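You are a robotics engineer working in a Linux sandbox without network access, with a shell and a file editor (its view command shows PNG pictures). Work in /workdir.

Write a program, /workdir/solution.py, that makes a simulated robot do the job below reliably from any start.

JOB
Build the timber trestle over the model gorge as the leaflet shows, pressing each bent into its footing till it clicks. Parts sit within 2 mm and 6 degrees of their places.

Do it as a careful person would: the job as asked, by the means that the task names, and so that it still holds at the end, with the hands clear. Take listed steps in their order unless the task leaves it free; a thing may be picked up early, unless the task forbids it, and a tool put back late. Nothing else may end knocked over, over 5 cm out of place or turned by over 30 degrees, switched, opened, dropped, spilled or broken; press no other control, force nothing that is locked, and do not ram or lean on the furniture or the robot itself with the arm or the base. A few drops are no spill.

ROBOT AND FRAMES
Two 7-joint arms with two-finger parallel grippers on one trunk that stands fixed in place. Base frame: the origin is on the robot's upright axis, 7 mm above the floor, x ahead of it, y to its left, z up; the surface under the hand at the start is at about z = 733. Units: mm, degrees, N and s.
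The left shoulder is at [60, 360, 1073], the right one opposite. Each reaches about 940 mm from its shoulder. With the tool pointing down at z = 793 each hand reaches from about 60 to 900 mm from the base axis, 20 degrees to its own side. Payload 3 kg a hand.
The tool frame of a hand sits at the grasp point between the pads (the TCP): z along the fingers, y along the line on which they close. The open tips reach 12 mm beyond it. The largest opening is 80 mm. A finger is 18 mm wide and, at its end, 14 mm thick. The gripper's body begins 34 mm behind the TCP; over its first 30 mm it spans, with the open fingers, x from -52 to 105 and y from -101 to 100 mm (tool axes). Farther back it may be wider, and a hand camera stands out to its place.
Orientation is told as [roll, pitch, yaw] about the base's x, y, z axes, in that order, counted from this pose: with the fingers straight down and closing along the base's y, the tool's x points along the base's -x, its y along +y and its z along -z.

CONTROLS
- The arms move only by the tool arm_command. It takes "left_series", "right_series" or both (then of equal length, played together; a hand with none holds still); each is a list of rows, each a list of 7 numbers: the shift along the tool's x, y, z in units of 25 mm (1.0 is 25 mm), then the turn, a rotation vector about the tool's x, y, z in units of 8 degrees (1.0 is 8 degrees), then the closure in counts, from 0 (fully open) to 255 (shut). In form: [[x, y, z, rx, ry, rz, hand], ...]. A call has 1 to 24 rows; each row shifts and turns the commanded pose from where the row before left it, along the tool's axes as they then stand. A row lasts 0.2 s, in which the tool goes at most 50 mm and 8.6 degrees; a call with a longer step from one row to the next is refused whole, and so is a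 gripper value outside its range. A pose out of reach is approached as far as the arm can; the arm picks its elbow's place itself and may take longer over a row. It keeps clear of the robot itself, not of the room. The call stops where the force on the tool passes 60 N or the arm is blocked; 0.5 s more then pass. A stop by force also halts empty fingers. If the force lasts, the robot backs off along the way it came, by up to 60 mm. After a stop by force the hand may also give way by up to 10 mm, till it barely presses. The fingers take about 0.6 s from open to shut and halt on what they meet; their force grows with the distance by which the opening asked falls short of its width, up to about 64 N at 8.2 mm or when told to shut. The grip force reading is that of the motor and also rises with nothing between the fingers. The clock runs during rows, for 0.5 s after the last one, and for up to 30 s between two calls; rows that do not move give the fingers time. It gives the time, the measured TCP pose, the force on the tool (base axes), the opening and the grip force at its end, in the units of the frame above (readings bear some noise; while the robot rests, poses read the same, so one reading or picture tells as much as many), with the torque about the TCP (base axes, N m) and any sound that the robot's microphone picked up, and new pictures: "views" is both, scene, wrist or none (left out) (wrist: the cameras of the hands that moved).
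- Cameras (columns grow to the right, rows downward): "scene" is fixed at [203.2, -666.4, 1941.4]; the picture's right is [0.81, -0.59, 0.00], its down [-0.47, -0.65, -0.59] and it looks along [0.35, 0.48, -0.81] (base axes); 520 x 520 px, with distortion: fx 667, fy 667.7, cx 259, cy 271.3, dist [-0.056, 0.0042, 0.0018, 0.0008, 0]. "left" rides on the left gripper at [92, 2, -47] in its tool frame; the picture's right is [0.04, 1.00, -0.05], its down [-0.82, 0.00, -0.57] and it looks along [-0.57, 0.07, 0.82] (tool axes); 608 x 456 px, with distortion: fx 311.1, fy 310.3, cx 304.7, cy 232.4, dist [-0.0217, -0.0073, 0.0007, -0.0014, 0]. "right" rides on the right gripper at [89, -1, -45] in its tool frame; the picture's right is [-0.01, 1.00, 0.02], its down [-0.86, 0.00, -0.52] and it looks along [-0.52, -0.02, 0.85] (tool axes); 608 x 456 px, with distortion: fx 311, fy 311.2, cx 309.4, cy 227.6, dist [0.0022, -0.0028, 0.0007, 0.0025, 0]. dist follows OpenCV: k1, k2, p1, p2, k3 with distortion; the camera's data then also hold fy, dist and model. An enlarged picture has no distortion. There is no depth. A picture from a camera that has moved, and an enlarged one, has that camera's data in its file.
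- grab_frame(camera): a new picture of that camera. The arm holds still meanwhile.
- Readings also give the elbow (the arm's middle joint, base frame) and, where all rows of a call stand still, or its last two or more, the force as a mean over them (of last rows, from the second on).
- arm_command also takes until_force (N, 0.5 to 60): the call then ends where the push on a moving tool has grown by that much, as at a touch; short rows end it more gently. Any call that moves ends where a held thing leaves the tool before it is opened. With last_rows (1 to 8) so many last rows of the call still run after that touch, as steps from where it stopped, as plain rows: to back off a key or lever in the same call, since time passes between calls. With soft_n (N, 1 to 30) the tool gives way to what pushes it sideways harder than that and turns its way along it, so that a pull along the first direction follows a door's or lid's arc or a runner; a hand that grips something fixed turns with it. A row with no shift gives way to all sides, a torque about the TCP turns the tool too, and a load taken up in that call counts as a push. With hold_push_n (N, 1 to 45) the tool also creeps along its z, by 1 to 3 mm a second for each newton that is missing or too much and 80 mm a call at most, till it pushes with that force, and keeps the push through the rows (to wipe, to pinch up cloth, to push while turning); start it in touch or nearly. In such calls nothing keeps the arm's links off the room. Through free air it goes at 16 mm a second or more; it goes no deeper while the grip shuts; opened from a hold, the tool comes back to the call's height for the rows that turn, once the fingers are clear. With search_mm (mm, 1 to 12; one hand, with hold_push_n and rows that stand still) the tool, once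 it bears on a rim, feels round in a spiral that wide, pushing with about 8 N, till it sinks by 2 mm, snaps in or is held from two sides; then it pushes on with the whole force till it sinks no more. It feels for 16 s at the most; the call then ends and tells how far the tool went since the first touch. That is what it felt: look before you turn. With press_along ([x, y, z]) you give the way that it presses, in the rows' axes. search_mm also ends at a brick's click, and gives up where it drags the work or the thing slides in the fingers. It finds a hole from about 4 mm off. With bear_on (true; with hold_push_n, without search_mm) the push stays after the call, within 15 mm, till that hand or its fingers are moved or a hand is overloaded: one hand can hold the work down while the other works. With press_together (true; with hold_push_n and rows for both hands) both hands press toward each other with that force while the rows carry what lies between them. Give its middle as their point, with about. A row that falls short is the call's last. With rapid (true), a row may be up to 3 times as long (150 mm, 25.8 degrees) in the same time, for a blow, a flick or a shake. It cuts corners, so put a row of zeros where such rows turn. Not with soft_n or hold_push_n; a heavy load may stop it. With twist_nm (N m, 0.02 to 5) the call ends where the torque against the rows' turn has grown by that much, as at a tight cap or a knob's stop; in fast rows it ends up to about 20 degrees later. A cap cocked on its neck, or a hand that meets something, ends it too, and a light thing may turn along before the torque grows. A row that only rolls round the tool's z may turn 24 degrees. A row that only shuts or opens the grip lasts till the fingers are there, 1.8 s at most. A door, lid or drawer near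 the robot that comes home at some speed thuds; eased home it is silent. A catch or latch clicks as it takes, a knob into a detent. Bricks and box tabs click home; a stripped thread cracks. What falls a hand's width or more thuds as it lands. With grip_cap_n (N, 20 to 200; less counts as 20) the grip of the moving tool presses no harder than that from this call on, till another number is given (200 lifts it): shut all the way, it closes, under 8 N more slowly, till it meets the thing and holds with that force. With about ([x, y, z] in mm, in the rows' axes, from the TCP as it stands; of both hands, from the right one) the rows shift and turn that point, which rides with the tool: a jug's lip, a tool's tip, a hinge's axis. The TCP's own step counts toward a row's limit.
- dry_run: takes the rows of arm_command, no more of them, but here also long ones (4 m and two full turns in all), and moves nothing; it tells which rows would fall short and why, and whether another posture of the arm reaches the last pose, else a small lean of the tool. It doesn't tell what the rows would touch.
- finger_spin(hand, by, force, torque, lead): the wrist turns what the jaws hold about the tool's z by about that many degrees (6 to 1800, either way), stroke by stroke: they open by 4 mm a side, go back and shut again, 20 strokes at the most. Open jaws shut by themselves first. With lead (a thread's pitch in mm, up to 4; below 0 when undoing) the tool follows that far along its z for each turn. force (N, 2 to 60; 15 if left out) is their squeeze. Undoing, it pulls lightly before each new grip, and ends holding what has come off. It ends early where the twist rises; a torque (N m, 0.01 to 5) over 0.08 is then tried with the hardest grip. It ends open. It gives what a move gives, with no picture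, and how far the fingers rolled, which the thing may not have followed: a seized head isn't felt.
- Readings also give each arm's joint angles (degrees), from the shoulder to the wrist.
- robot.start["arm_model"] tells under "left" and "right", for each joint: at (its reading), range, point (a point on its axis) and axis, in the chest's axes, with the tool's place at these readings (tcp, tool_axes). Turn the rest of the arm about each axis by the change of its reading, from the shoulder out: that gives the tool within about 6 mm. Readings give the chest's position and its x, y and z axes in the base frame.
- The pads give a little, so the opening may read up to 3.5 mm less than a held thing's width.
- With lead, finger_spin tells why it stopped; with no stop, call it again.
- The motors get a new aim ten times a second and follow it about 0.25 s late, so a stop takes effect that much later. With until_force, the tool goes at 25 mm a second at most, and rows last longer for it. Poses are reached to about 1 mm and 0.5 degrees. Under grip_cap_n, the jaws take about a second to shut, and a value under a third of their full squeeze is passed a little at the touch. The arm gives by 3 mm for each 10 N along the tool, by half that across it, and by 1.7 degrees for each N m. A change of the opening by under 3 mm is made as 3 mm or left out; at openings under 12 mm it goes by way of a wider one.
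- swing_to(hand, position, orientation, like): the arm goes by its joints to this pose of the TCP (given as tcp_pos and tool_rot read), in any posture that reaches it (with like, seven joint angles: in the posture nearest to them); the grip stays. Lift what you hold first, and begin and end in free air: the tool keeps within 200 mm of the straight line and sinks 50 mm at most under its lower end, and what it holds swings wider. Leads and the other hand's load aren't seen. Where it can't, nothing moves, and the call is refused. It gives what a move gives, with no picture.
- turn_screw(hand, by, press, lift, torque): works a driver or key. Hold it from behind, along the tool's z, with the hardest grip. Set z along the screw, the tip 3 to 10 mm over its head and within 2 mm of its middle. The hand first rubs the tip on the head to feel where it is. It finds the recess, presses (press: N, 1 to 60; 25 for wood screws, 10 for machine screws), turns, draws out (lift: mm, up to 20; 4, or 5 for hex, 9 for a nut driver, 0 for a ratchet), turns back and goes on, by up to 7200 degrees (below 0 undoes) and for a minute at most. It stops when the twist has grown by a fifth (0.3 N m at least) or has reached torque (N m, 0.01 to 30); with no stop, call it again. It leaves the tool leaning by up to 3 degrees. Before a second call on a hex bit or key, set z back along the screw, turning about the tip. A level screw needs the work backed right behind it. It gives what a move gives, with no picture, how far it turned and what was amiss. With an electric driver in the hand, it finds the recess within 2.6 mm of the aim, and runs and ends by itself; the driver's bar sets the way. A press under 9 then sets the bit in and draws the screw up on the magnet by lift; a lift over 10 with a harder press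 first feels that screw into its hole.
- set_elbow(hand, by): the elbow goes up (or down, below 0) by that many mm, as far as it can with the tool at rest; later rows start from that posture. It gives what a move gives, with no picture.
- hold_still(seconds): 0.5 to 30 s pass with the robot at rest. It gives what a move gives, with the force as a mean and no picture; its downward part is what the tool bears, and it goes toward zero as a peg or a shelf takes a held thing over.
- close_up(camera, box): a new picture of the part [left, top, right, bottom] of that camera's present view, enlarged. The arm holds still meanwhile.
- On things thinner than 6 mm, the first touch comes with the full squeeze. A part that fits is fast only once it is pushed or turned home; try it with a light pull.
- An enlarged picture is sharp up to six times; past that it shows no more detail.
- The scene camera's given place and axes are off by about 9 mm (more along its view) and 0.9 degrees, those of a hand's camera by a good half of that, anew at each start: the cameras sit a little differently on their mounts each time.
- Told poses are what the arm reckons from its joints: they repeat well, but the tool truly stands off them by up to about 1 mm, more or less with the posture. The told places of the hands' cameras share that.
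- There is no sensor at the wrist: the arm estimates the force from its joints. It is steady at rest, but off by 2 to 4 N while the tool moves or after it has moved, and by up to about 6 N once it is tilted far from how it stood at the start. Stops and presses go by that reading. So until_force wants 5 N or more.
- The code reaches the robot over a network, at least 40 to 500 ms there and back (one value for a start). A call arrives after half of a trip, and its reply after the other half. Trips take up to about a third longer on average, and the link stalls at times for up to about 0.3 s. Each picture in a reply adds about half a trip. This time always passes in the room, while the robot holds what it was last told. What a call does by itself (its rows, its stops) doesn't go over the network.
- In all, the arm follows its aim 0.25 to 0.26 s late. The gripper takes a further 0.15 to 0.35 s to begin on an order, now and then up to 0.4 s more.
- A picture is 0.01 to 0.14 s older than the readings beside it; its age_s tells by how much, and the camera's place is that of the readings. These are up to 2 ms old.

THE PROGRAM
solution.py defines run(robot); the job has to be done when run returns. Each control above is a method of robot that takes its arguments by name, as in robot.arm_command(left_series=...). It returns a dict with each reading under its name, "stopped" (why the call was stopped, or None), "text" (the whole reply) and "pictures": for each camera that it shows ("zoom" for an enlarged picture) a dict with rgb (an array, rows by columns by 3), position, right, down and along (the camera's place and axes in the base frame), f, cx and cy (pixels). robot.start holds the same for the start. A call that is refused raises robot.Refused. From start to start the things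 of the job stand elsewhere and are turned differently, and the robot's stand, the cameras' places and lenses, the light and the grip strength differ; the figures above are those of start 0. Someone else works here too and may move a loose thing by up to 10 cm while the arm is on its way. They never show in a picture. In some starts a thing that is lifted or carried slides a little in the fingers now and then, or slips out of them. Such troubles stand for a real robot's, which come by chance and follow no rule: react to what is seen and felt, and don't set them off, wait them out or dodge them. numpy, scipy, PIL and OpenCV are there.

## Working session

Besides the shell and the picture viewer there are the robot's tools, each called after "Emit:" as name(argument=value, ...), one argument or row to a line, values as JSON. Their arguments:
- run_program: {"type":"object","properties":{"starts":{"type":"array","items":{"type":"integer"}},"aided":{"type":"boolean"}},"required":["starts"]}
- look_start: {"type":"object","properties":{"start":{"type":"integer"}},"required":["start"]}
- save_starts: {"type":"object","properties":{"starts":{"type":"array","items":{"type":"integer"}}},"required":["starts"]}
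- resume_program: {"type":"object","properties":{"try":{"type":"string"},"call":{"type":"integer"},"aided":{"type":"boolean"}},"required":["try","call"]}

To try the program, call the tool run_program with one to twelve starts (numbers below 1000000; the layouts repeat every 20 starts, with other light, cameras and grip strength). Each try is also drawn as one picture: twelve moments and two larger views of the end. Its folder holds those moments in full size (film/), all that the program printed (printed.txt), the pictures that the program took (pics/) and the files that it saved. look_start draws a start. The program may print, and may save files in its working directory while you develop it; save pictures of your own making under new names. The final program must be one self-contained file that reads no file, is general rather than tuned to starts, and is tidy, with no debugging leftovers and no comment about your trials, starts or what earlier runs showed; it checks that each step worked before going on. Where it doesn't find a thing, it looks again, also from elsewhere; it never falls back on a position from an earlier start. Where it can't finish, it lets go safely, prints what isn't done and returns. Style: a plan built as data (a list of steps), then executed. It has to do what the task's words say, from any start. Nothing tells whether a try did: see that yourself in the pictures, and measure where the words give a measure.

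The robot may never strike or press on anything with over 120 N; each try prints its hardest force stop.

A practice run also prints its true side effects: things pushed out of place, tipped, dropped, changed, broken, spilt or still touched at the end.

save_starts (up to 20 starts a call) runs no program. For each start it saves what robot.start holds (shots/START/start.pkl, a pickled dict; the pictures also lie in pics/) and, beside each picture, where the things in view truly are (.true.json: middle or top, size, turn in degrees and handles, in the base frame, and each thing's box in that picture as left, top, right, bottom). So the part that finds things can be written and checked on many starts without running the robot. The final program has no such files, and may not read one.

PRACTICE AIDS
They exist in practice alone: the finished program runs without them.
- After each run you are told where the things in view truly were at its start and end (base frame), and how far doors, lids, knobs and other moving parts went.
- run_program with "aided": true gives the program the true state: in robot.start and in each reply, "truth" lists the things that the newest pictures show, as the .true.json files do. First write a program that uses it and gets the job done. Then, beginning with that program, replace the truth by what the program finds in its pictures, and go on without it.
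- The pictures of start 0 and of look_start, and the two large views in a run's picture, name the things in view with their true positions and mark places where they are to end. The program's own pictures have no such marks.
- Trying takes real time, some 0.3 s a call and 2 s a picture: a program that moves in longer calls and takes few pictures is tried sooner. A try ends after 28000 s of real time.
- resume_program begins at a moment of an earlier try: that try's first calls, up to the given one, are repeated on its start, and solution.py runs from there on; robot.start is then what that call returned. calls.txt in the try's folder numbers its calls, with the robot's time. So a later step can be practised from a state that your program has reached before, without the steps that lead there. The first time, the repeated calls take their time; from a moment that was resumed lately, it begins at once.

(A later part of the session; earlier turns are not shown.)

```bash
cd /workdir && cat src/80_build.py; cat dev/rec.py dev/tools.py dev/sub.py dev/mk.sh dev/p0.py
```

```text
# ---------------------------------------------------------------- building

# Shifts (away from the camera, sideways) with which a part is offered to its place, one after the other.
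OFFERS = ((0, 0), (0, 0), (0.8, 0), (-0.8, 0), (0, 0.7), (0, -0.7))


class Builder(Surveyor):
    """Takes the parts and builds them in."""

    def __init__(self, robot):
        super().__init__(robot)
        self.failed_takes = []

    def choose_grasp(self, parts, goal, may_rest):
        grasps = []
        for part in parts:
            grasps += plan_grasps(self.site, self.arms, part, [(0, goal @ twin) for twin in part.kind.twins])
        if may_rest and min((grasp.price for grasp in grasps), default=np.inf) > DETOUR_PRICE:
            for part in parts:
                grasps += plan_grasps(self.site, self.arms, part, resting_goals(self.site, part))
        for grasp in grasps:
            grasp.price += sum(20 * np.all(np.less(gap(grasp.take, take), (3, 12))) for take in self.failed_takes)
        for grasp in sorted(grasps, key=lambda grasp: grasp.price)[:60]:
            above, put = shift(z=100) @ grasp.take, grasp.goal @ grasp.hold
            self.make_room(grasp.arm)
            if grasp.arm.can_follow(above, grasp.take, above, shift(z=40) @ put, shift(z=-8) @ put):
                return grasp
            say('   dry run failed', round(grasp.price))
        for part in parts:
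            part.sure = False
        raise Setback("no hand can take it")

    def look_again(self, grasp):
        """From just above a part, check that it is still there and refine its pose."""
        arm, part, kind, covers = grasp.arm, grasp.part, grasp.part.kind, self.site.covers(grasp.part)
        arm.set_opening(FULL_OPENING)
        for rise in (50, 100, 160):
            self.travel(arm, shift(z=rise) @ grasp.take)
            view = arm.shoot(part.corners, 12)
            if view.sees(apply(part.at, kind.core), covers).mean() > 0.2:
                turn = np.degrees(1 / kind.shape.radius)
                at, fit = fit_pose(kind.shape, [view], part.at, (1, 1, 0.3, 0.2 * turn, 0.2 * turn, turn),
                                   (2.5, 1.5, 1, 0.6), covers, tries=3)
                say('   pregrasp', rise, fit.values[:6], round(fit.score, 2))
                if fit.score < 0.45:
                    part.doubt = FAR
                    raise Setback("it is no longer where it was")
                part.at = at
                return

    def pick(self, grasp):
        arm = grasp.arm
        grasp.part.sure = False
        self.look_again(grasp)
        take = grasp.take
        way = unit((0, 0, 1) - take[2, 1] * take[:3, 1])
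        arm.move_fingers(grasp.opening)
        arm.settle(pose(22 * way) @ take)
        self.failed_takes.append(take)
        if not arm.go(pose(-22 * way) @ arm.aim, step=4, rest=1, until_force=9):
            arm.go(pose(50 * way) @ arm.aim)
            raise Setback("the fingers met something")
        say('   at grasp', apply(inverse(take), arm.at[:3, 3]))
        arm.move_fingers(0)
        say('   closed', arm.opening, round(grasp.width, 1), arm.force)
        if not grasp.holds():
            arm.move_fingers(max(grasp.opening, arm.opening + 2 * RELEASE_GAP))
            arm.go(pose(50 * way) @ arm.aim, step=15)
            raise Setback("the fingers did not close on it")
        self.failed_takes.pop()
        grasp.hold = grasp.hold @ pose(apply(inverse(take), arm.at[:3, 3]) * (1, 0, 1))
        arm.go(shift(z=14) @ arm.aim, step=4)
        self.check_hold(grasp)

    @staticmethod
    def check_hold(grasp):
        """Keeps track of a carried part; if it is gone, it will be looked for below the hand."""
        grasp.part.at = grasp.arm.at @ inverse(grasp.hold)
        if grasp.arm.stopped:
            grasp.arm.move_fingers(0)
        if not grasp.holds():
            grasp.part.doubt = FAR
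            raise Setback("it slipped out of the fingers")

    def carry(self, grasp, rise):
        """Bring a part over its goal, with room to spare in case it turns in the fingers."""
        part = grasp.part
        load = apply(inverse(grasp.hold), part.kind.skin)
        load = np.concatenate([apply(turned(y=angle), load) for angle in (-6, 6)])
        for _ in range(3):
            arrived = self.travel(grasp.arm, shift(z=rise + part.kind.shape.radius / 10) @ grasp.goal @ grasp.hold, load, part)
            self.check_hold(grasp)
            if arrived:
                return
        raise Setback("the way was blocked")

    def see_hold(self, grasp):
        """Measure how the part sits in the fingers. Returns the picture."""
        arm, part, kind = grasp.arm, grasp.part, grasp.part.kind
        self.check_hold(grasp)
        view = arm.shoot(part.corners, 30)
        pivot, turn = arm.at @ shift(z=PAD_MIDDLE), np.degrees(1 / min(kind.shape.radius, 40))
        back = inverse(grasp.hold @ shift(z=PAD_MIDDLE))
        best = None
        for start in np.random.default_rng(0).normal(size=(40, 6)) * np.linspace(0, 5, 40)[:, None] * (1, 0, 1.5, 0.3, 1.5, 0):
            fit = fit_edges([(view, kind.shape, self.site.covers(part))],
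                            lambda values: [inverse(view.at) @ pivot @ nudged(np.eye(4), values) @ back],
                            (1.0, 0.4, 0.5, 0.6, turn, 0.5), (2.5, 1.5, 1, 0.6, 0.4), start)
            best = fit if best is None or fit.score > best.score + 0.04 else best
            if best.score > 0.7:
                break
        say('   in hand', best.values, round(best.score, 2), best.counts)
        if best.score > 0.35:
            grasp.hold = inverse(shift(z=PAD_MIDDLE) @ nudged(np.eye(4), best.values) @ back)
        part.at = arm.at @ inverse(grasp.hold)
        return view

    @staticmethod
    def release(grasp):
        arm = grasp.arm
        grasp.part.at = arm.at @ inverse(grasp.hold)
        arm.move_fingers(max(grasp.width, arm.opening) + 2 * RELEASE_GAP)
        arm.follow([shift(z=rise) @ arm.aim for rise in (3, 8, 14, 22, 34, 50)])

    def set_down(self, grasp):
        """Put a part on the table."""
        self.carry(grasp, 14)
        self.see_hold(grasp)
        grasp.arm.settle(shift(z=4) @ grasp.goal @ grasp.hold)
        grasp.arm.lower(14, 5)
        self.release(grasp)
        grasp.part.askew = False

    def let_go(self, grasp):
        """Lower whatever the hand still has onto a free spot, however it hangs in the fingers."""
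        arm = grasp.arm
        tools = [goal @ grasp.hold for _, goal in resting_goals(self.site, grasp.part)] or [arm.aim]
        tool = min(tools, key=lambda tool: effort(arm, tool) + gap(tool, arm.aim)[1] / 10)
        self.travel(arm, shift(z=30) @ tool, apply(inverse(grasp.hold), grasp.part.kind.skin) + (0, 0, 15), grasp.part)
        arm.lower(42, 5)
        self.release(grasp)
        grasp.part.doubt = NEAR

    def line_up(self, grasp, height, offer):
        """Bring a part to a height over its goal, as the camera sees the two. Returns the tool's pose at the goal."""
        arm, part = grasp.arm, grasp.part
        for _ in range(5):
            view = self.see_hold(grasp)
            target = self.drift([view], part, [(part.kind.hull, part.at, 0.5)]) @ grasp.goal @ grasp.hold
            target = pose(apply(turned(z=arm.attitude(target)[2]), (*offer, 0))) @ target
            off = part.at[:3, 3] - (shift(z=height) @ target @ inverse(grasp.hold))[:3, 3]
            if np.all(np.abs(off) < (0.4, 0.4, 1.2)) and gap(target, arm.at)[1] < 40 / part.kind.shape.radius:
                break
            if effort(arm, target) + crowding(arm, shift(z=1.5) @ target, grasp.width, self.site.relief(part)) == np.inf:
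                raise Setback("it has slid too far in the fingers")
            if gap(target, arm.at)[1] > 2:
                arm.go(shift(z=height + 12) @ target, step=5)
            arm.settle(shift(z=height) @ target)
        return target

    def seat(self, grasp, step):
        """Lower a part until it has gone into its place, and press it home."""
        arm, depth = grasp.arm, step.depth * self.site.scale
        self.carry(grasp, depth + 8)
        for offer in OFFERS:
            target = self.line_up(grasp, depth + 2, offer)
            clicks = arm.clicks
            arm.lower(depth + 12, 6)
            say('   touch', arm.at[:3, 3] - target[:3, 3], spin_of(arm.at @ inverse(target)), arm.force, arm.clicks - clicks)
            for force, short in ((14, depth - 0.8), (32, depth - 2.2), (48, depth - 2.2))[:3 if step.clicks else 1]:
                if arm.clicks == clicks and arm.at[2, 3] - target[2, 3] < short:
                    arm.lower(force, force, 2)
                    say('   press', force, arm.at[:3, 3] - target[:3, 3], spin_of(arm.at @ inverse(target)), arm.force, arm.clicks - clicks, arm.opening)
            if arm.clicks > clicks if step.clicks else arm.at[2, 3] - target[2, 3] < depth - 1.3:
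                self.release(grasp)
                return
            arm.go(shift(z=depth + 4) @ arm.aim, step=2)
            arm.settle(shift(z=depth + 2 + max(0, arm.at[2, 3] - target[2, 3] - 2 * depth - 4)) @ target)
        raise Setback("it does not go in")

    def check_place(self, part, goal):
        """Look from two sides whether a part sits in its place."""
        kind, middle = part.kind, pose(part.kind.shape.middle)
        around = kind.shape.middle + (kind.hull.corners - kind.shape.middle) * (1 + 25 / kind.shape.radius)
        views = self.views_round(apply(goal, around), 2)
        drift = self.drift(views, part, [(kind.hull, goal, 0.5)])
        turn = np.degrees(1 / kind.shape.radius)
        at, part.fit = fit_pose(kind.shape, views, drift @ goal, (1, 1, 1, turn, turn, turn), (2, 1.2, 0.8, 0.5),
                                self.site.covers(part), tries=5)
        part.at, part.askew = inverse(drift) @ at, True
        distance, angle = gap(part.at @ middle, goal @ middle)
        say('   check', part.fit.values, round(part.fit.score, 2), round(distance, 2), round(angle, 1))
        if part.fit.score < 0.4 or distance > 1.7 or angle > min(5, 1.5 * turn + 0.8):
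            raise Setback("it does not sit right")

    def build(self, step):
        site, kind = self.site, self.site.kinds[step.part]
        goal = site.at @ pose(site.scale * np.array(step.place))
        for attempt in range(10):
            grasp = None
            try:
                grasp = self.choose_grasp(self.locate(kind), goal, attempt < 8)
                say(step, grasp.arm.name, 'price', round(grasp.price, 1), 'from', grasp.part.middle, round(lean(grasp.part.at)), grasp.arm.attitude(grasp.take), grasp.arm.attitude(grasp.goal @ grasp.hold), round(grasp.opening - grasp.width), 'to', grasp.goal[:3, 3])
                self.pick(grasp)
                if gap(grasp.goal, goal)[0] > 1:
                    self.set_down(grasp)
                    continue
                self.seat(grasp, step)
                if not step.clicks:
                    self.check_place(grasp.part, grasp.goal)
                grasp.part.at, grasp.part.built = grasp.goal, True
                return
            except Setback as setback:
                print(f"{step}: {setback}; trying again")
                if grasp and grasp.arm.closure == 255 and grasp.arm.opening > 1.5:
                    self.let_go(grasp)
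        raise Failure(f"{step} could not be built in")


def run(robot):
    builder = Builder(robot)
    plan = ["the whole trestle"]
    try:
        builder.find_gorge()
        say('gorge', builder.site.at[:3, 3], heading(builder.site.at), builder.site.scale, [round(s.weight ** .5, 2) for s in builder.sightings], *[np.r_[a.correction[:3, 3], spin_of(a.correction)] for a in builder.arms])
        plan = make_plan(builder.read_leaflet())
        builder.site.find_clutter(builder.survey())
        while plan:
            builder.build(plan[0])
            del plan[0]
        print("The trestle is built.")
    except (Failure, robot.Refused) as failure:
        print(f"Stopped, as {failure}. Not built in: {', '.join(map(str, plan))}.")
    builder.make_room()

# ---- development recorder (not part of the final program)
import pickle as _pk, time as _time
np.set_printoptions(precision=2,suppress=True,linewidth=200)
_LIMIT=1800;_OUT=[];_LOG=[];_TXT=[];_B=[];_T0=_time.time()
def say(*a): _TXT.append(f'[{len(_LOG):3} {_time.time()-_T0:4.0f}] '+' '.join(map(str,a)))
_print=print
def print(*a): say('!!',*a);_print(*a)
_shoot=Arm.shoot
def _rec_shoot(self,*a,**k):
    b=self.at;v=_shoot(self,*a,**k);s=_B[0].site
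    if gap(b,self.at)[0]>.35: say('   ** moving in picture',gap(b,self.at))
    _LOG.append(dict(arm=self.name,told=v.told,f=v.f,centre=v.centre,at=self.at,opening=self.opening,correction=self.correction,grey=v.grey,fits=[],truth=_TR[-1],
        site=s and (s.at,s.scale,s.leaflet and s.leaflet.solids,[(p.kind.name,p.at,p.built) for p in s.parts])))
    v.number=len(_LOG)
    return v
Arm.shoot=_rec_shoot
_fit_edges=fit_edges
def fit_edges(sights,poses_of,*a,**k):
    f=_fit_edges(sights,poses_of,*a,**k)
    for (v,shape,_),T in zip(sights,poses_of(f.values)):
        if hasattr(v,'number'): _LOG[v.number-1]['fits'].append((shape.radius,T,f.score))
    return f
_init=Surveyor.__init__
def _rec_init(self,robot): _B.append(self);_init(self,robot)
Surveyor.__init__=_rec_init
_follow=Arm.follow;_note=Arm.note
def _rec_note(self,reply):
    _note(self,reply);self.text=reply['text'];self.heard=' '.join(l for l in self.text.splitlines() if l.startswith('heard'))
Arm.note=_rec_note
def _rec_follow(self,poses,**o):
    if _time.time()-_T0>_LIMIT and not _OUT: _OUT.append(1);raise Failure('DEV TIME LIMIT')
    r=_follow(self,poses,**o)
    if self.stopped and 'as was asked' not in self.stopped or not self.stopped and (self.aim is self.at or gap(self.at,poses[-1])[0]>6) or self.heard and 'snap' not in self.heard or 'short' in self.text:
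        say('   ** MOVE',self.name,self.stopped,self.heard,self.at[:3,3],poses[-1][:3,3],self.attitude(poses[-1]),self.force,self.opening,[l for l in self.text.splitlines() if 'short' in l])
    return r
Arm.follow=_rec_follow
_find=Site.find_parts
def _rec_find(self,*a,**k):
    r=_find(self,*a,**k);say('   found',*[f'{p.kind.name[:5]}{p.middle.round().astype(int).tolist()}L{lean(p.at):.0f}:{p.fit.score:.2f}' for p in r]);return r
Site.find_parts=_rec_find
_run=run
_TR=[None]
class _Proxy:
    def __init__(s,r): s.r=r
    def __getattr__(s,n): return getattr(s.r,n)
    def close_up(s,**k):
        x=s.r.close_up(**k);_TR.append(x.get('truth'));return x
def run(robot):
    robot=_Proxy(robot)
    try: _run(robot)
    finally:
        s=_B[0].site
        _pk.dump(dict(views=_LOG,truth=robot.start.get('truth'),extra=None,clutter=s and s.clutter.heights[::3,::3].astype(np.float16)),open('log.pkl','wb'))
        say('cpu',_time.process_time());open('log.txt','w').write('\n'.join(_TXT)+'\n')
import glob,pickle,sys,os
from PIL import Image
for _f in sorted(glob.glob('/workdir/src/*.py')): exec(compile(open(_f).read(),_f,'exec'))
np.set_printoptions(precision=2,suppress=True,linewidth=170)
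def load(f,corr=np.eye(4)):
    p=pickle.load(open(f,'rb')); v=View(p,corr); v.p=p; v.name=os.path.basename(f)[:-4]; return v
def draw(v,items,up=1,gain=None,covers=()):
    im=v.rgb.astype(np.float32); im=np.clip(255*(im*(gain or 230/np.percentile(im,99.5))/255)**.7,0,255).astype(np.uint8)
    im=cv2.resize(im,None,fx=up,fy=up,interpolation=cv2.INTER_CUBIC)
    for k,(sh,T) in enumerate(items):
        i,px,n=visible_edges(v,sh,inverse(v.at)@T,covers)
        for u in np.round((px+.5)*up-.5).astype(int): im[u[1],u[0]]=[(255,0,255),(0,255,255),(255,255,0),(0,255,0)][k%4]
    return im
def mont(ims,c=3,s=1,out='/tmp/m.png'):
    ims=[cv2.resize(i,None,fx=s,fy=s,interpolation=cv2.INTER_AREA) if s!=1 else i for i in ims]
    h=max(i.shape[0] for i in ims);w=max(i.shape[1] for i in ims);c=min(c,len(ims))
    W=np.zeros((h*((len(ims)+c-1)//c),w*c,3),np.uint8)
    for k,i in enumerate(ims): W[h*(k//c):h*(k//c)+i.shape[0],w*(k%c):w*(k%c)+i.shape[1]]=i
    Image.fromarray(W).save(out)
def shapefit(sights,makers,P,sig,poses_of,leeway,reaches):
    """sights: (view,key,covers); makers[key](P)->(solids,drawn); P dict; sig dict of free params"""
    names=list(sig); lw=np.r_[leeway,[sig[n] for n in names]]; n0=len(leeway); x=np.zeros(len(lw))
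    def PP(x): return {**P,**{n:P[n]+d for n,d in zip(names,x[n0:])}}
    for reach in reaches:
        shapes={k:Shape(*m(PP(x))) for k,m in makers.items()}; F=[]
        for (v,k,cov),T in zip(sights,poses_of(x[:n0])):
            i,px,nn=visible_edges(v,shapes[k],T,cov)
            w=max(2,reach*v.f/apply(T,shapes[k].middle)[2])
            if w<7 and len(i): m=lone_edges(px,nn);i,px,nn=i[m],px[m],nn[m]
            o,s=edge_offsets(v,px,nn,w) if len(i) else np.zeros((2,0,3))
            F.append((v,k,shapes[k].samples[i],nn,(px*nn).sum(1)[:,None]+o,s**2/(s**2+.07**2)*np.sqrt(s/(s[:,:1]+1e-9)),np.full(len(i),w)))
        goal,trust,width=(np.concatenate([f[j] for f in F]) for j in (4,5,6))
        def lines(x):
            C={k:np.concatenate([s.reshape(-1,3) for s in m(PP(x))[0]]) for k,m in makers.items()};out=[]
            for f,T in zip(F,poses_of(x[:n0])):
                S=f[2];a=C[f[1]][S[:,0].astype(int)];b=C[f[1]][S[:,1].astype(int)]
                out.append((f[0].flat(apply(T,a+S[:,2:]*(b-a)))*f[3]).sum(1))
            return np.concatenate(out)
        here=lines(x);J=np.array([(lines(x+1e-3*r)-here)*1e3 for r in np.diag(lw)]).T;ch=np.zeros(len(lw));rows=np.arange(len(here))
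        for share in (.7,.5,.35,.25,.2,.2):
            e=goal-(here+J@ch)[:,None];W=trust/(1+(e/(share*width[:,None]+.2))**2)**2;pk=W.argmax(1);w=W[rows,pk]/(.25*width+.8)**2
            N=J.T@(J*w[:,None])+np.eye(len(lw));ch=np.linalg.solve(N,J.T@(w*(goal[rows,pk]-here))-x/lw)
        x=x+ch*lw
    e=e[rows,pk];sp=np.sqrt(np.diag(np.linalg.inv(N)))*lw
    print('med|e|',np.array([np.median(np.abs(q)) if len(q) else -1 for q in np.split(e,np.cumsum([len(f[2]) for f in F])[:-1])]))
    print(' '.join(f'{n}={PP(x)[n]:.2f}'+(f'(~{s:.2f})' if s>.05 else '') for n,s in zip(names,sp[n0:])))
    return x[:n0],PP(x)
class Run:
    def __init__(s,d):
        s.d=sorted(glob.glob(f'/workdir/runs/*_start{d}'))[-1] if isinstance(d,int) else d
        L=pickle.load(open(s.d+'/log.pkl','rb'));s.log=L['views'];s.truth=L['truth'];s.extra=L['extra']
        s.files=sorted(glob.glob(s.d+'/pics/*_zoom.png'),key=lambda f:int(os.path.basename(f).split('_')[0]))
    def view(s,n,corr=None):
        "n counts from 1"
        e=s.log[n-1];T=e['told']
        v=View(dict(rgb=np.array(Image.open(s.files[n-1]).convert('RGB')),f=e['f'],cx=e['centre'][0]+.5,cy=e['centre'][1]+.5,position=T[:3,3],right=T[:3,0],down=T[:3,1],along=T[:3,2]),e['correction'] if corr is None else corr)
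        v.covers.append((Shape(finger_solids(e['opening']),drawn=0),e['at'],1.0));v.e=e;v.arm=e['arm'];return v
def uniq(T):
    d={}
    for t in T: d[(t['name'],tuple(t.get('centre',t.get('top',[]))))]=t
    return [d[k] for k in sorted(d)]
def trueG(r):
    g=[t for t in r.extra if t['name']=='model gorge'][0]
    return pose((*g['centre'][:2],g['foot_top_z'][0]))@turned(z=g['yaw']+90),g['size'][0]/300
KN={'stone abutment':'abutment','fire barrel platform':'platform','stringer span':'stringer','bridge track':'track','short trestle bent':'short bent','medium trestle bent':'medium bent','tall trestle bent':'tall bent'}
def trueparts(r): return [(KN[t['name']],pose((*t['centre'][:2],t['foot_top_z'][0]))@turned(z=t['yaw']+90),t) for t in uniq(r.extra) if t['name'] in KN]
def cal(i): return pickle.load(open(f'/workdir/dev/cal{i}.pkl','rb'))
def cviews(r,c,ns):
    V=[r.view(n,c['C'][r.log[n-1]['arm']]) for n in ns]
    for v in V: v.grey=c['grey'][v.arm]
    return V
sys.path.insert(0,'/workdir/dev');from lay import things
def trueleaf(r,i): return [t for t in r.extra+r.truth+things(i%20)+things(i%20+20) if 'leaflet' in t['name']][0]
def say(*a): print(*a)
def rview(r,n):
    v=r.view(n);v.grey=v.e['grey'];return v
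def rsite(r,n):
    at,s,leaf,parts=r.log[n-1]['site'];S=Site(at,s)
    if leaf: S.leaflet=Shape(leaf,drawn=0);S.ground.add([S.leaflet],np.eye(4))
    S.parts=[Part(S.kinds[k],T,built=b) for k,T,b in parts];return S
def sub(f,a,b):
    import glob
    f=glob.glob('/workdir/src/%s*.py'%f)[0] if f.isdigit() else f
    s=open(f).read();assert s.count(a)==1,(f,s.count(a),a);open(f,'w').write(s.replace(a,b))
def between_(f,a,b,new):
    "replace from the start of a up to (not including) b"
    import glob
    f=glob.glob('/workdir/src/%s*.py'%f)[0] if f.isdigit() else f
    s=open(f).read();assert s.count(a)==1,(f,s.count(a),a);i=s.index(a);j=s.index(b,i+1) if b else len(s);open(f,'w').write(s[:i]+new+s[j:])
cd /workdir; cat src/*.py dev/rec.py > solution.py; python3 -c "import solution"
import numpy as np
np.set_printoptions(precision=1,suppress=True)
class P:
    def __init__(s,robot,h='left'):
        s.r=robot;s.h=h;s.p0=np.array(robot.start[h+'_tcp_pos']);s.r0=np.array(robot.start[h+'_tool_rot']);s.base={l.split(':')[0] for l in robot.start['text'].splitlines() if not l.startswith(('stop','heard'))}
    def show(s,tag,x):
        print(tag,np.array(x[s.h+'_tcp_pos'])-s.p0,np.array(x[s.h+'_tool_rot'])-s.r0,'F',np.array(x[s.h+'_force']),x[s.h+'_width'],[l[:230] for l in x['text'].splitlines() if l.split(':')[0] not in s.base and 'mean' not in l]);return x
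    def c(s,tag,d,n=1,g=255,**k): return s.show(tag,s.r.arm_command(**{s.h+'_series':[[*(np.array(d)/25).tolist(),0,0,0,g]]*n},**k))
```

```bash
cd /workdir && tail -70 solution.py | head -150; cat dev/t17.py dev/ov.py dev/lay.py
```

```text
import numpy as np
np.set_printoptions(precision=1,suppress=True)
class P:
    def __init__(s,robot,h='left'):
        s.r=robot;s.h=h;s.p0=np.array(robot.start[h+'_tcp_pos']);s.r0=np.array(robot.start[h+'_tool_rot']);s.base={l.split(':')[0] for l in robot.start['text'].splitlines() if not l.startswith(('stop','heard'))}
    def show(s,tag,x):
        print(tag,np.array(x[s.h+'_tcp_pos'])-s.p0,np.array(x[s.h+'_tool_rot'])-s.r0,'F',np.array(x[s.h+'_force']),x[s.h+'_width'],[l[:230] for l in x['text'].splitlines() if l.split(':')[0] not in s.base and 'mean' not in l]);return x
    def c(s,tag,d,n=1,g=255,**k): return s.show(tag,s.r.arm_command(**{s.h+'_series':[[*(np.array(d)/25).tolist(),0,0,0,g]]*n},**k))
def run(robot):
    p=P(robot);x=p.c('still',(0,0,0),1);F0=np.array(x['left_force']);a=np.radians(p.r0[2])
    R=np.array([[np.cos(a),-np.sin(a),0],[np.sin(a),np.cos(a),0],[0,0,1]])@np.diag([-1,1,-1])
    u=np.array([60,360,0])-p.p0*(1,1,0);u/=np.linalg.norm(u);tot=np.zeros(3)
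    x=p.c('touch',(0,0,1),12,until_force=6)
    p.c('open',(0,0,0),3,g=215)
    p.c('up',(0,0,-5),4,g=215)
    p.c('shut',(0,0,0),3)
    x=p.c('touch',(0,0,1),16,until_force=6)
    for i in range(12):
        F=np.array(x['left_force'])-F0
        if F[2]>51 or 'heard' in x['text']: break
        d=3.5*(np.array([0,0,-1])+.35*u)+F*(1,1,0)/4;tot+=d
        x=p.c(f'{tot}',R.T@d/2,2)
    p.c('back',R.T@-tot/4,4)
    p.c('up',(0,0,-10),4)
"offline survey -> dev/siteNN.pkl"
import sys;_a=sys.argv;__name__='x';exec(open('/workdir/dev/t10.py').read())
import warnings;warnings.simplefilter('ignore')
for i in map(int,_a[1:]):
    r=Run(i);c=cal(i);site=Site(c['G'],c['s']);V=cviews(r,c,(1,7,8,9,15,16,17,18));t0=time.time()
    sc,red,L,k=leaf(site,V[-1]);site.add_leaflet(L,k)
    site.find_parts(V,site.point(-20,0),(380,580));site.find_clutter(V[1:7]);TP=trueparts(r)
    bad=[(n,t['centre'],t['tilt']) for n,T,t in TP if min([np.linalg.norm(p.middle-t['centre']) for p in site.parts if p.kind.name==n]+[999])>4]
    print(i,f'{time.time()-t0:.0f}s',len(site.parts),len(TP),' '.join(f'{p.kind.name[:2]}{p.fit.score:.2f}'+(f'L{lean(p.at):.0f}' if lean(p.at)>8 else '') for p in site.parts),bad,flush=True)
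    pickle.dump((site.at,site.scale,L,k,[(p.kind.name,p.at) for p in site.parts],site.clutter.heights.astype(np.float16)),open(f'/workdir/dev/site{i}.pkl','wb'))
"ov.py START cols scale n... : recorded views with their best fits (negative n: plain)"
exec(open('/workdir/dev/tools.py').read())
r=Run(int(sys.argv[1]) if sys.argv[1].isdigit() else sys.argv[1]);I=[];S=rsite(r,len(r.log))
shapes={round(s.radius,3):s for s in [S.gorge]+[k.shape for k in S.kinds.values()]}
for n in map(int,sys.argv[4:]):
    v=rview(r,abs(n));items=[]
    for rad,T,sc in sorted(v.e['fits'],key=lambda f:-f[2]) if n>0 else []:
        sh=shapes.get(round(rad,3))
        if sh and sc>.3 and all(s is not sh or np.linalg.norm(apply(v.at@T-U,sh.middle))>15 for s,U in items): items.append((sh,v.at@T))
    im=draw(v,items);cv2.putText(im,str(abs(n)),(5,25),0,.8,(255,0,0),2);I.append(im)
mont(I,int(sys.argv[2]),float(sys.argv[3]))
import json,glob,sys,numpy as np
def things(i):
    d={}
    for f in glob.glob(f'/workdir/shots/{i}/pics/*.true.json'):
        for t in json.load(open(f))['things']:
            d[(t['name'],tuple(t.get('centre',t.get('top',[]))))]=t
    return [d[k] for k in sorted(d)]
if __name__=='__main__':
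  for i in map(int,sys.argv[1:]):
    T=things(i)
    g=[t for t in T if t['name']=='model gorge']
    if not g: print(i,'nogorge',[(t['name'][:8],t['centre'],t['tilt']) for t in T if 'bent' not in t['name']]);continue
    g=g[0];s=g['size'][0]/288
    o=f"{i} G{[int(v) for v in g['centre']]} y{g['yaw']+90:.0f} s{s:.3f} "
    for t in T:
        n=t['name']
        if 'abut' in n or 'barrel' in n or t['tilt'] or 'leaf' in n:
            o+=f" {n.split()[1][0].upper()}({t['centre'][0]:.0f},{t['centre'][1]:.0f},{t['foot_top_z'][0]-g['foot_top_z'][0]:.0f} y{t['yaw']:.0f}"+(f" T{t['tilt']}" if t['tilt'] else '')+')'
    print(o)
```

```bash
cd /workdir && ls runs/013_start5 runs/013_start5/film | head -40; cat runs/013_start5/log.txt | cut -c1-220 | head -150
```

```text
runs/013_start5:
calls.txt
film
film.png
log.pkl
log.txt
pics
printed.txt
solution.py

runs/013_start5/film:
00_0s.png
01_54s.png
02_128s.png
03_208s.png
04_326s.png
05_511s.png
06_698s.png
07_910s.png
08_1123s.png
09_1383s.png
10_1702s.png
11_2059s.png
[  0    3]    ** moving in picture (np.float64(0.3905100935734177), np.float64(0.07064024106911186))
[  1   11]    ** moving in picture (np.float64(0.6392335900135467), np.float64(0.07768604144945464))
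[  2   14]    ** moving in picture (np.float64(0.3586434166738533), np.float64(0.07912294375562039))
[  3   17]    ** moving in picture (np.float64(0.6784973408391838), np.float64(0.08887100398746016))
[  5   24]    ** moving in picture (np.float64(0.662951602998777), np.float64(0.04499275312282594))
[  6   30]    ** moving in picture (np.float64(0.44500680524791353), np.float64(0.073003980363069))
[  7   33]    ** moving in picture (np.float64(0.40930820686667674), np.float64(0.0690008493985465))
[  9   41]    ** moving in picture (np.float64(0.46245300293492997), np.float64(0.0916478404736024))
[ 10   44]    ** moving in picture (np.float64(0.4490303241802421), np.float64(0.07809776438184853))
[ 11   45] gorge [721.57  22.59 747.28] -6.258771738155998 0.9788983060372058 [0.45, 0.92, 0.96, 0.93, 0.93, 0.96, 0.94, 0.96, 0.94, 0.97, 0.98] [-3.69  3.39 -1.43  0.   -0.32  0.38] [ 5.2   1.38 -8.06 -0.03  0.08  0.37]
[ 12   50]    ** moving in picture (np.float64(0.4130177493607891), np.float64(0.05370055774477178))
[ 13   52]    ** moving in picture (np.float64(0.6816935583185746), np.float64(0.048092336489975074))
[ 14   55]    ** moving in picture (np.float64(0.41922577201374894), np.float64(0.11275213514342027))
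[ 16   61]    ** moving in picture (np.float64(0.49680797022088186), np.float64(0.05586675556815283))
[ 18   99]    found track[640, 32, 759]L0:0.76 strin[587, -204, 754]L0:0.85 strin[643, -210, 754]L0:0.81 strin[699, -216, 753]L0:0.84 tall [662, 221, 784]L0:0.70 mediu[790, 277, 778]L0:0.72 mediu[785, 232, 777]L0:0.73 sh
[ 18  116]    ** moving in picture (np.float64(0.36520535783433417), np.float64(0.06367308038662958))
[ 19  119]    ** moving in picture (np.float64(0.8125513424955024), np.float64(0.06785464057355999))
[ 20  122]    ** moving in picture (np.float64(0.4002111894183563), np.float64(0.08476604790285787))
[ 21  125]    found tall [662, 221, 784]L0:0.70 short[664, 282, 768]L0:0.66 short[674, 250, 767]L0:0.64
[ 21  128] the middle tall bent left price 1.2 from [662.45 221.23 784.2 ] 0 [-0.14  0.01 -6.18] [-0.   -0.03 -6.26] 12 to [721.57  22.59 759.03]
[ 21  132]    ** moving in picture (np.float64(0.4951964262670916), np.float64(0.057273487741038985))
[ 22  132]    pregrasp 50 [ 0.08 -0.11  0.12 -0.12  0.11 -0.42] 0.79
[ 22  135]      settle [-0.07 -1.33 -0.6  -0.06  0.1  -0.39] [-0.06 -1.19 -0.54 -0.06  0.09 -0.36]
[ 22  136]      settle [ 0.13  0.17  0.1  -0.06  0.1   0.11] [ 0.05 -1.04 -0.46 -0.11  0.18 -0.26]
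[ 22  137]    at grasp [ 0.21 -0.1  -0.1 ]
[ 22  139]    closed 6.6 7.8 [-0.6  0.2  0.9]
[ 22  147]    ** moving in picture (np.float64(0.3542519986394514), np.float64(0.09693639934990378))
[ 23  147]    in hand [-0.28  0.3  -0.03 -0.28 -0.58 -0.62] 0.87 [768]
[ 23  147]    drift [ 0.03 -0.05  0.35  0.   -0.    0.01] 0.95 1712
[ 23  150]      settle [-0.69 -0.38 -0.1   0.01 -0.06 -0.26] [-0.57 -1.38 -0.55 -0.1   0.13 -0.5 ]
[ 23  151]      settle [-0.09 -0.18  0.2   0.01 -0.06  0.24] [-0.64 -1.55 -0.37 -0.09  0.07 -0.29]
[ 23  153]      settle [ 0.21  0.62 -0.5   0.01 -0.06  0.24] [-0.45 -0.99 -0.82 -0.09  0.02 -0.07]
[ 23  155]      settle [ 0.11  0.12 -0.5   0.01 -0.06 -0.26] [-0.35 -0.89 -1.28 -0.08 -0.03 -0.31]
[ 23  156]    ** moving in picture (np.float64(0.6617171114616804), np.float64(0.07075175975127088))
[ 24  156]    in hand [ 0.32 -0.   -0.31  0.04  0.96  0.04] 0.87 [691]
[ 24  156]    drift [-0.05  0.04 -0.08 -0.01 -0.   -0.  ] 0.95 1568
[ 24  158]      settle [-0.4  -0.32 -0.24  0.05  0.08  0.27] [-0.71 -1.18 -1.49 -0.03  0.04 -0.07]
[ 24  160]      settle [ 0.5   0.08 -0.34  0.05  0.08 -0.23] [-0.27 -1.11 -1.8   0.02  0.1  -0.28]
[ 24  161]      settle [-0.6  -0.12 -0.34  0.05  0.08 -0.23] [-0.81 -1.21 -2.1   0.07  0.17 -0.49]
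[ 24  163]      settle [0.4  0.18 0.06 0.05 0.08 0.27] [-0.45 -1.05 -2.05  0.11  0.24 -0.25]
[ 24  163]    ** moving in picture (np.float64(0.4071425054630295), np.float64(0.07022964718728808))
[ 25  163]    in hand [ 0.33  0.02 -0.28  0.06  0.36 -0.01] 0.87 [644]
[ 25  163]    drift [ 0.13 -0.08  0.27 -0.01 -0.01 -0.01] 0.96 1571
[ 25  165]      settle [-0.01 -0.1   0.24  0.06 -0.29  0.25] [-0.46 -1.15 -1.83  0.17 -0.02 -0.02]
[ 25  167]      settle [ 0.29 -0.1   0.14 -0.19  0.14 -0.25] [-0.19 -1.24 -1.7   0.    0.1  -0.25]
[ 25  168]      settle [-0.21  0.5  -0.96 -0.19  0.14 -0.25] [-0.38 -0.79 -2.57 -0.17  0.23 -0.48]
[ 25  170]      settle [-0.71 -0.5  -0.06  0.06 -0.29  0.25] [-1.01 -1.25 -2.62 -0.11 -0.03 -0.25]
[ 25  170]    ** moving in picture (np.float64(0.4774295467911219), np.float64(0.08278177340522287))
[ 26  171]    in hand [ 0.07  0.05 -0.15  0.09  1.48 -0.19] 0.8 [788]
[ 26  171]    drift [ 0.05  0.04  0.15 -0.01 -0.   -0.01] 0.94 1553
[ 26  172]      settle [ 0.81 -0.14 -0.03  0.2   0.02  0.08] [-0.28 -1.37 -2.65  0.07 -0.02 -0.18]
[ 26  174]      settle [-0.99  0.46  0.07 -0.22 -0.13  0.06] [-1.17 -0.95 -2.58 -0.13 -0.14 -0.12]
[ 26  175]      settle [ 0.41 -0.14 -0.53  0.21  0.12  0.08] [-0.8  -1.07 -3.    0.06 -0.03 -0.05]
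[ 26  177]      settle [-0.09  0.26 -0.33 -0.22 -0.13 -0.44] [-0.88 -0.84 -3.   -0.14 -0.15 -0.44]
[ 26  177]    ** moving in picture (np.float64(0.6195659953942096), np.float64(0.09740448482769767))
[ 27  177]    in hand [ 0.36 -0.02  0.11 -0.07  0.94  0.04] 0.9 [794]
[ 27  177]    drift [ 0.02 -0.19  0.1  -0.02  0.    0.  ] 0.96 1560
[ 27  179]      settle [-0.22 -0.17 -1.15 -0.08  0.01  0.02] [-1.08 -0.99 -3.   -0.21 -0.14 -0.42]
[ 27  181]      settle [ 0.68  0.53 -0.75 -0.08  0.01  0.02] [-0.46 -0.52 -3.   -0.29 -0.13 -0.41]
[ 27  182]      settle [-0.52 -0.57 -1.25 -0.08  0.01  0.02] [-0.93 -1.04 -3.   -0.36 -0.12 -0.39]
[ 27  184]      settle [ 0.68 -0.47 -1.35  0.45  0.25  0.05] [-0.32 -1.46 -3.    0.04  0.1  -0.34]
[ 27  187]    touch [-0.98  0.07  2.95] [-0.14 -0.18 -0.03] [-0.2  0.8  0.4] 0
[ 27  190]    press 14 [-1.08 -0.03  2.85] [-0.14 -0.18 -0.03] [-0.6 -2.5  0.6] 0 6.6
[ 27  194]      settle [ 0.18  0.53  3.25 -0.28  0.03  0.01] [-0.15 -0.99 -0.07 -0.21  0.13 -0.33]
[ 27  195]      settle [ 0.48  0.23  0.25 -0.02 -0.3   0.03] [ 0.28 -0.79  0.15 -0.23 -0.14 -0.31]
[ 27  197]      settle [-0.02 -0.17 -0.15  0.26  0.37  0.04] [ 0.27 -0.94  0.02  0.    0.19 -0.27]
[ 27  199]      settle [-0.12 -0.17 -0.85 -0.02 -0.3   0.03] [ 0.16 -1.1  -0.74 -0.02 -0.08 -0.25]
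[ 28  199]    in hand [ 0.39  0.01  0.04 -0.15  0.74  0.04] 0.77 [797]
[ 28  200]    drift [ 0.35 -0.04  0.15 -0.01 -0.    0.  ] 0.94 1564
[ 28  201]      settle [ 0.15 -0.07  0.27 -0.14 -0.13  0.06] [ 0.3  -1.16 -0.5  -0.15 -0.2  -0.2 ]
[ 28  202]    ** moving in picture (np.float64(0.5157473885598755), np.float64(0.06452069150444122))
[ 29  202]    in hand [ 0.28  0.01  0.05  0.06  0.47 -0.02] 0.83 [803]
[ 29  202]    drift [ 0.43 -0.29  0.23 -0.01 -0.01  0.01] 0.95 1549
[ 29  204]      settle [ 0.58  0.44 -0.18  0.14  0.06  0.06] [ 0.82 -0.77 -0.66 -0.02 -0.14 -0.14]
[ 29  206]      settle [-0.32 -0.26 -0.18  0.14  0.06  0.06] [ 0.53 -1.01 -0.83  0.11 -0.09 -0.08]
[ 29  207]      settle [-0.12 -0.36 -0.28  0.14  0.06  0.06] [ 0.42 -1.34 -1.08  0.24 -0.04 -0.02]
[ 29  209]      settle [-0.22  0.74 -0.38 -0.37 -0.08  0.03] [ 0.22 -0.67 -1.43 -0.09 -0.11  0.  ]
[ 30  210]    in hand [ 0.56 -0.05  0.03 -0.04  1.03  0.07] 0.83 [807]
[ 30  210]    drift [ 0.45 -0.27  0.13 -0.03 -0.01  0.04] 0.96 1563
[ 30  212]      settle [ 0.31 -0.25  0.09 -0.02  0.15 -0.35] [ 0.5  -0.9  -1.35 -0.11  0.03 -0.31]
[ 30  213]      settle [ 0.31 -0.15 -0.31 -0.01  0.15  0.15] [ 0.78 -1.03 -1.63 -0.12  0.16 -0.18]
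[ 30  214]      settle [-0.09  0.35  0.19 -0.01  0.15  0.15] [ 0.7  -0.71 -1.46 -0.13  0.3  -0.04]
[ 30  216]      settle [-0.29 -0.35 -0.81  0.14 -0.27 -0.33] [ 0.44 -1.03 -2.2  -0.01  0.05 -0.34]
[ 30  216]    ** moving in picture (np.float64(0.4232040811151875), np.float64(0.09481552861558049))
[ 31  217]    in hand [ 0.41 -0.05  0.03 -0.01  1.24  0.1 ] 0.81 [813]
[ 31  217]    drift [ 0.33 -0.18  0.17 -0.03 -0.    0.02] 0.96 1555
[ 31  218]      settle [-0.47  0.65 -0.1  -0.07 -0.08  0.24] [ 0.02 -0.44 -2.29 -0.07 -0.02 -0.12]
[ 31  220]      settle [-0.07 -0.55  0.1  -0.07 -0.08 -0.26] [-0.04 -0.94 -2.2  -0.14 -0.09 -0.36]
[ 31  221]      settle [-0.27 -0.15 -0.6  -0.07 -0.08  0.24] [-0.28 -1.07 -2.74 -0.2  -0.15 -0.14]
[ 31  223]      settle [ 0.33  0.15 -0.1  -0.06  0.02 -0.26] [ 0.02 -0.94 -2.83 -0.25 -0.13 -0.38]
[ 31  223]    ** moving in picture (np.float64(0.47440141078984077), np.float64(0.06874538303371255))
[ 32  223]    in hand [ 0.41 -0.04  0.03  0.02  0.6   0.1 ] 0.71 [641]
[ 32  223]    drift [ 0.24 -0.04  0.16 -0.01  0.    0.01] 0.93 1545
[ 32  225]      settle [-0.68  0.78 -0.44  0.18  0.1   0.35] [-0.6  -0.24 -3.   -0.09 -0.05 -0.06]
[ 32  226]      settle [ 0.62 -0.72 -0.54  0.18  0.1  -0.15] [-0.04 -0.89 -3.    0.07  0.04 -0.19]
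[ 32  227]      settle [ 0.12  0.58 -0.54 -0.35 -0.14 -0.21] [ 0.06 -0.38 -3.   -0.25 -0.09 -0.38]
[ 32  229]      settle [ 0.42 -0.12 -0.84  0.18  0.1   0.35] [ 0.44 -0.49 -3.   -0.09  0.   -0.07]
[ 32  231]    touch [-0.42  0.12  2.85] [-0.18 -0.1  -0.25] [-0.1  0.6  2.5] 0
[ 32  234]    press 14 [ 0.48 -0.28  2.45] [-0.14  0.2  -0.25] [ 0.3 -1.4  3.2] 0 6.6
[ 32  237]      settle [ 0.22 -0.12  3.16  0.08  0.11 -0.06] [ 0.63 -0.6  -0.16 -0.02  0.1  -0.12]
[ 32  238]      settle [ 0.02 -0.12 -0.54  0.08  0.11 -0.06] [ 0.65 -0.71 -0.64  0.05  0.2  -0.17]
[ 33  239]    in hand [ 0.62  0.15  0.09  0.27  0.78 -0.25] 0.74 [644]
[ 33  239]    drift [ 0.42 -0.09  0.3  -0.02 -0.    0.01] 0.95 1539
[ 33  240]      settle [ 0.32  0.31  0.18  0.03 -0.27 -0.3 ] [ 0.94 -0.44 -0.48  0.08 -0.04 -0.45]
[ 33  242]      settle [-0.58 -0.19 -0.42 -0.2   0.27  0.26] [ 0.42 -0.61 -0.86 -0.1   0.2  -0.21]
[ 33  243]      settle [ 0.02 -0.09  0.48  0.03 -0.27  0.2 ] [ 0.44 -0.69 -0.42 -0.07 -0.04 -0.04]
[ 33  244]    ** moving in picture (np.float64(0.5624994262489925), np.float64(0.09126332845598638))
[ 34  244]    in hand [ 0.54  0.03  0.08 -0.    1.07 -0.24] 0.7 [568]
[ 34  244]    drift [ 0.46 -0.36  0.13 -0.02 -0.01  0.01] 0.94 1525
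[ 34  246]      settle [ 0.82  0.44 -0.64 -0.01 -0.13 -0.05] [ 1.17 -0.3  -0.99 -0.08 -0.16 -0.08]
[ 34  247]      settle [-0.18  0.04 -0.14 -0.26  0.3  -0.  ] [ 1.01 -0.26 -1.12 -0.31  0.11 -0.09]
[ 34  248]      settle [ 0.22 -0.46 -0.04  0.4   0.02  0.01] [ 1.2  -0.67 -1.15  0.05  0.13 -0.08]
[ 34  250]      settle [ 0.12 -0.16 -0.54 -0.03 -0.23  0.05] [ 1.31 -0.81 -1.63  0.03 -0.08 -0.04]
[ 34  250]    ** moving in picture (np.float64(0.4461988658954348), np.float64(0.06593492332908066))
[ 35  252]    in hand [ 0.78 -0.    0.11  0.06  1.46 -0.09] 0.65 [572]
[ 35  252]    drift [ 0.38 -0.2   0.13 -0.   -0.    0.01] 0.96 1530
[ 35  255]      settle [-0.09  0.01  0.01  0.    0.11 -0.16] [ 1.22 -0.8  -1.62  0.03  0.02 -0.18]
[ 35  256]    ** moving in picture (np.float64(0.35622304065839827), np.float64(0.09604066068361353))
[ 36  256]    in hand [0.91 0.03 0.04 0.17 1.65 0.01] 0.72 [836]
[ 36  256]    drift [ 0.42 -0.22  0.29 -0.01  0.    0.01] 0.94 1509
[ 36  258]      settle [ 0.03  0.15  0.29 -0.17 -0.11 -0.08] [ 1.25 -0.67 -1.36 -0.12 -0.07 -0.25]
[ 36  258]    ** moving in picture (np.float64(0.5685437878290276), np.float64(0.041006002075333066))
[ 37  261]    in hand [ 0.72  0.05  0.06  0.14  1.43 -0.09] 0.61 [762]
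[ 37  261]    drift [ 0.62 -0.05  0.3   0.   -0.   -0.01] 0.95 1507
[ 37  264]      settle [ 0.53  0.07 -0.5   0.05  0.23 -0.26] [ 1.73 -0.6  -1.8  -0.08  0.14 -0.48]
[ 37  265]      settle [-0.37 -0.33 -0.2   0.14  0.22  0.27] [ 1.4  -0.9  -1.98  0.05  0.34 -0.24]
[ 37  267]      settle [ 0.43  0.17  0.7  -0.04 -0.46  0.34] [ 1.79 -0.74 -1.35  0.01 -0.08  0.07]
[ 37  269]      settle [-0.17 -0.13 -0.5  -0.28 -0.03 -0.23] [ 1.64 -0.86 -1.8  -0.24 -0.1  -0.13]
[ 37  271]    touch [ 0.47 -0.17  2.8 ] [0.19 0.04 0.2 ] [ 1.3 -0.6  2.2] 0
[ 37  274]    press 14 [ 1.27 -0.17  2.9 ] [0.28 0.03 0.23] [ 0.  -0.4  1.9] 0 6.6
[ 37  277]      settle [-0.17 -0.63  2.8   0.24  0.21 -0.21] [ 1.49 -1.42  0.72 -0.03  0.08 -0.32]
[ 37  279]      settle [-0.07  0.17  0.   -0.28 -0.03  0.27] [ 1.43 -1.27  0.73 -0.28  0.06 -0.07]
[ 37  280]      settle [ 0.23  0.17 -0.7   0.24  0.21 -0.21] [ 1.64 -1.11  0.1  -0.07  0.25 -0.26]
[ 37  281]      settle [ 0.23  0.37  0.   -0.28 -0.03 -0.23] [ 1.85 -0.78  0.1  -0.32  0.22 -0.47]
[ 38  284]    in hand [ 0.79 -0.36  0.03  0.37  1.58  0.31] 0.64 [634]
[ 38  284]    drift [ 0.39 -0.16  0.23 -0.   -0.   -0.01] 0.95 1511
[ 38  286]      settle [ 0.12 -0.48  0.05  0.36 -0.29  0.15] [ 1.95 -1.2   0.15 -0.   -0.04 -0.33]
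[ 38  288]      settle [-0.58  0.12  0.55  0.12  0.14  0.17] [ 1.43 -1.09  0.64  0.1   0.09 -0.18]
[ 38  289]      settle [-0.58  0.02 -0.15 -0.3  -0.11  0.16] [ 0.91 -1.07  0.51 -0.17 -0.01 -0.03]
[ 38  290]      settle [-0.08 -0.28 -0.65  0.12  0.14 -0.33] [ 0.84 -1.32 -0.07 -0.06  0.12 -0.33]
[ 38  291]    ** moving in picture (np.float64(0.45865267734127063), np.float64(0.0510551885523411))
[ 39  293]    in hand [ 0.13 -0.   -0.06  0.05  1.34 -0.15] 0.68 [684]
[ 39  293]    drift [ 0.33 -0.12  0.1  -0.   -0.   -0.01] 0.92 1510
[ 39  296]      settle [ 0.63  0.26 -0.22  0.08 -0.1  -0.  ] [ 1.41 -1.09 -0.27  0.01  0.03 -0.33]
[ 39  297]      settle [-0.67 -0.14  0.98  0.08 -0.1  -0.  ] [ 0.8  -1.22  0.61  0.09 -0.06 -0.33]
[ 39  298]      settle [ 0.83  0.06 -0.12  0.08 -0.1  -0.  ] [ 1.55 -1.17  0.5   0.16 -0.15 -0.34]
[ 39  300]      settle [-0.27 -0.34 -0.22 -0.15  0.34  0.01] [ 1.31 -1.48  0.3   0.02  0.16 -0.33]
[ 39  301]    ** moving in picture (np.float64(0.39821121819541255), np.float64(0.09312940768512147))
[ 40  303]    in hand [ 0.36  0.2   0.02  0.36  0.86 -0.48] 0.63 [757]
[ 40  303]    drift [ 0.34 -0.31  0.15 -0.02 -0.01 -0.04] 0.89 1500
```

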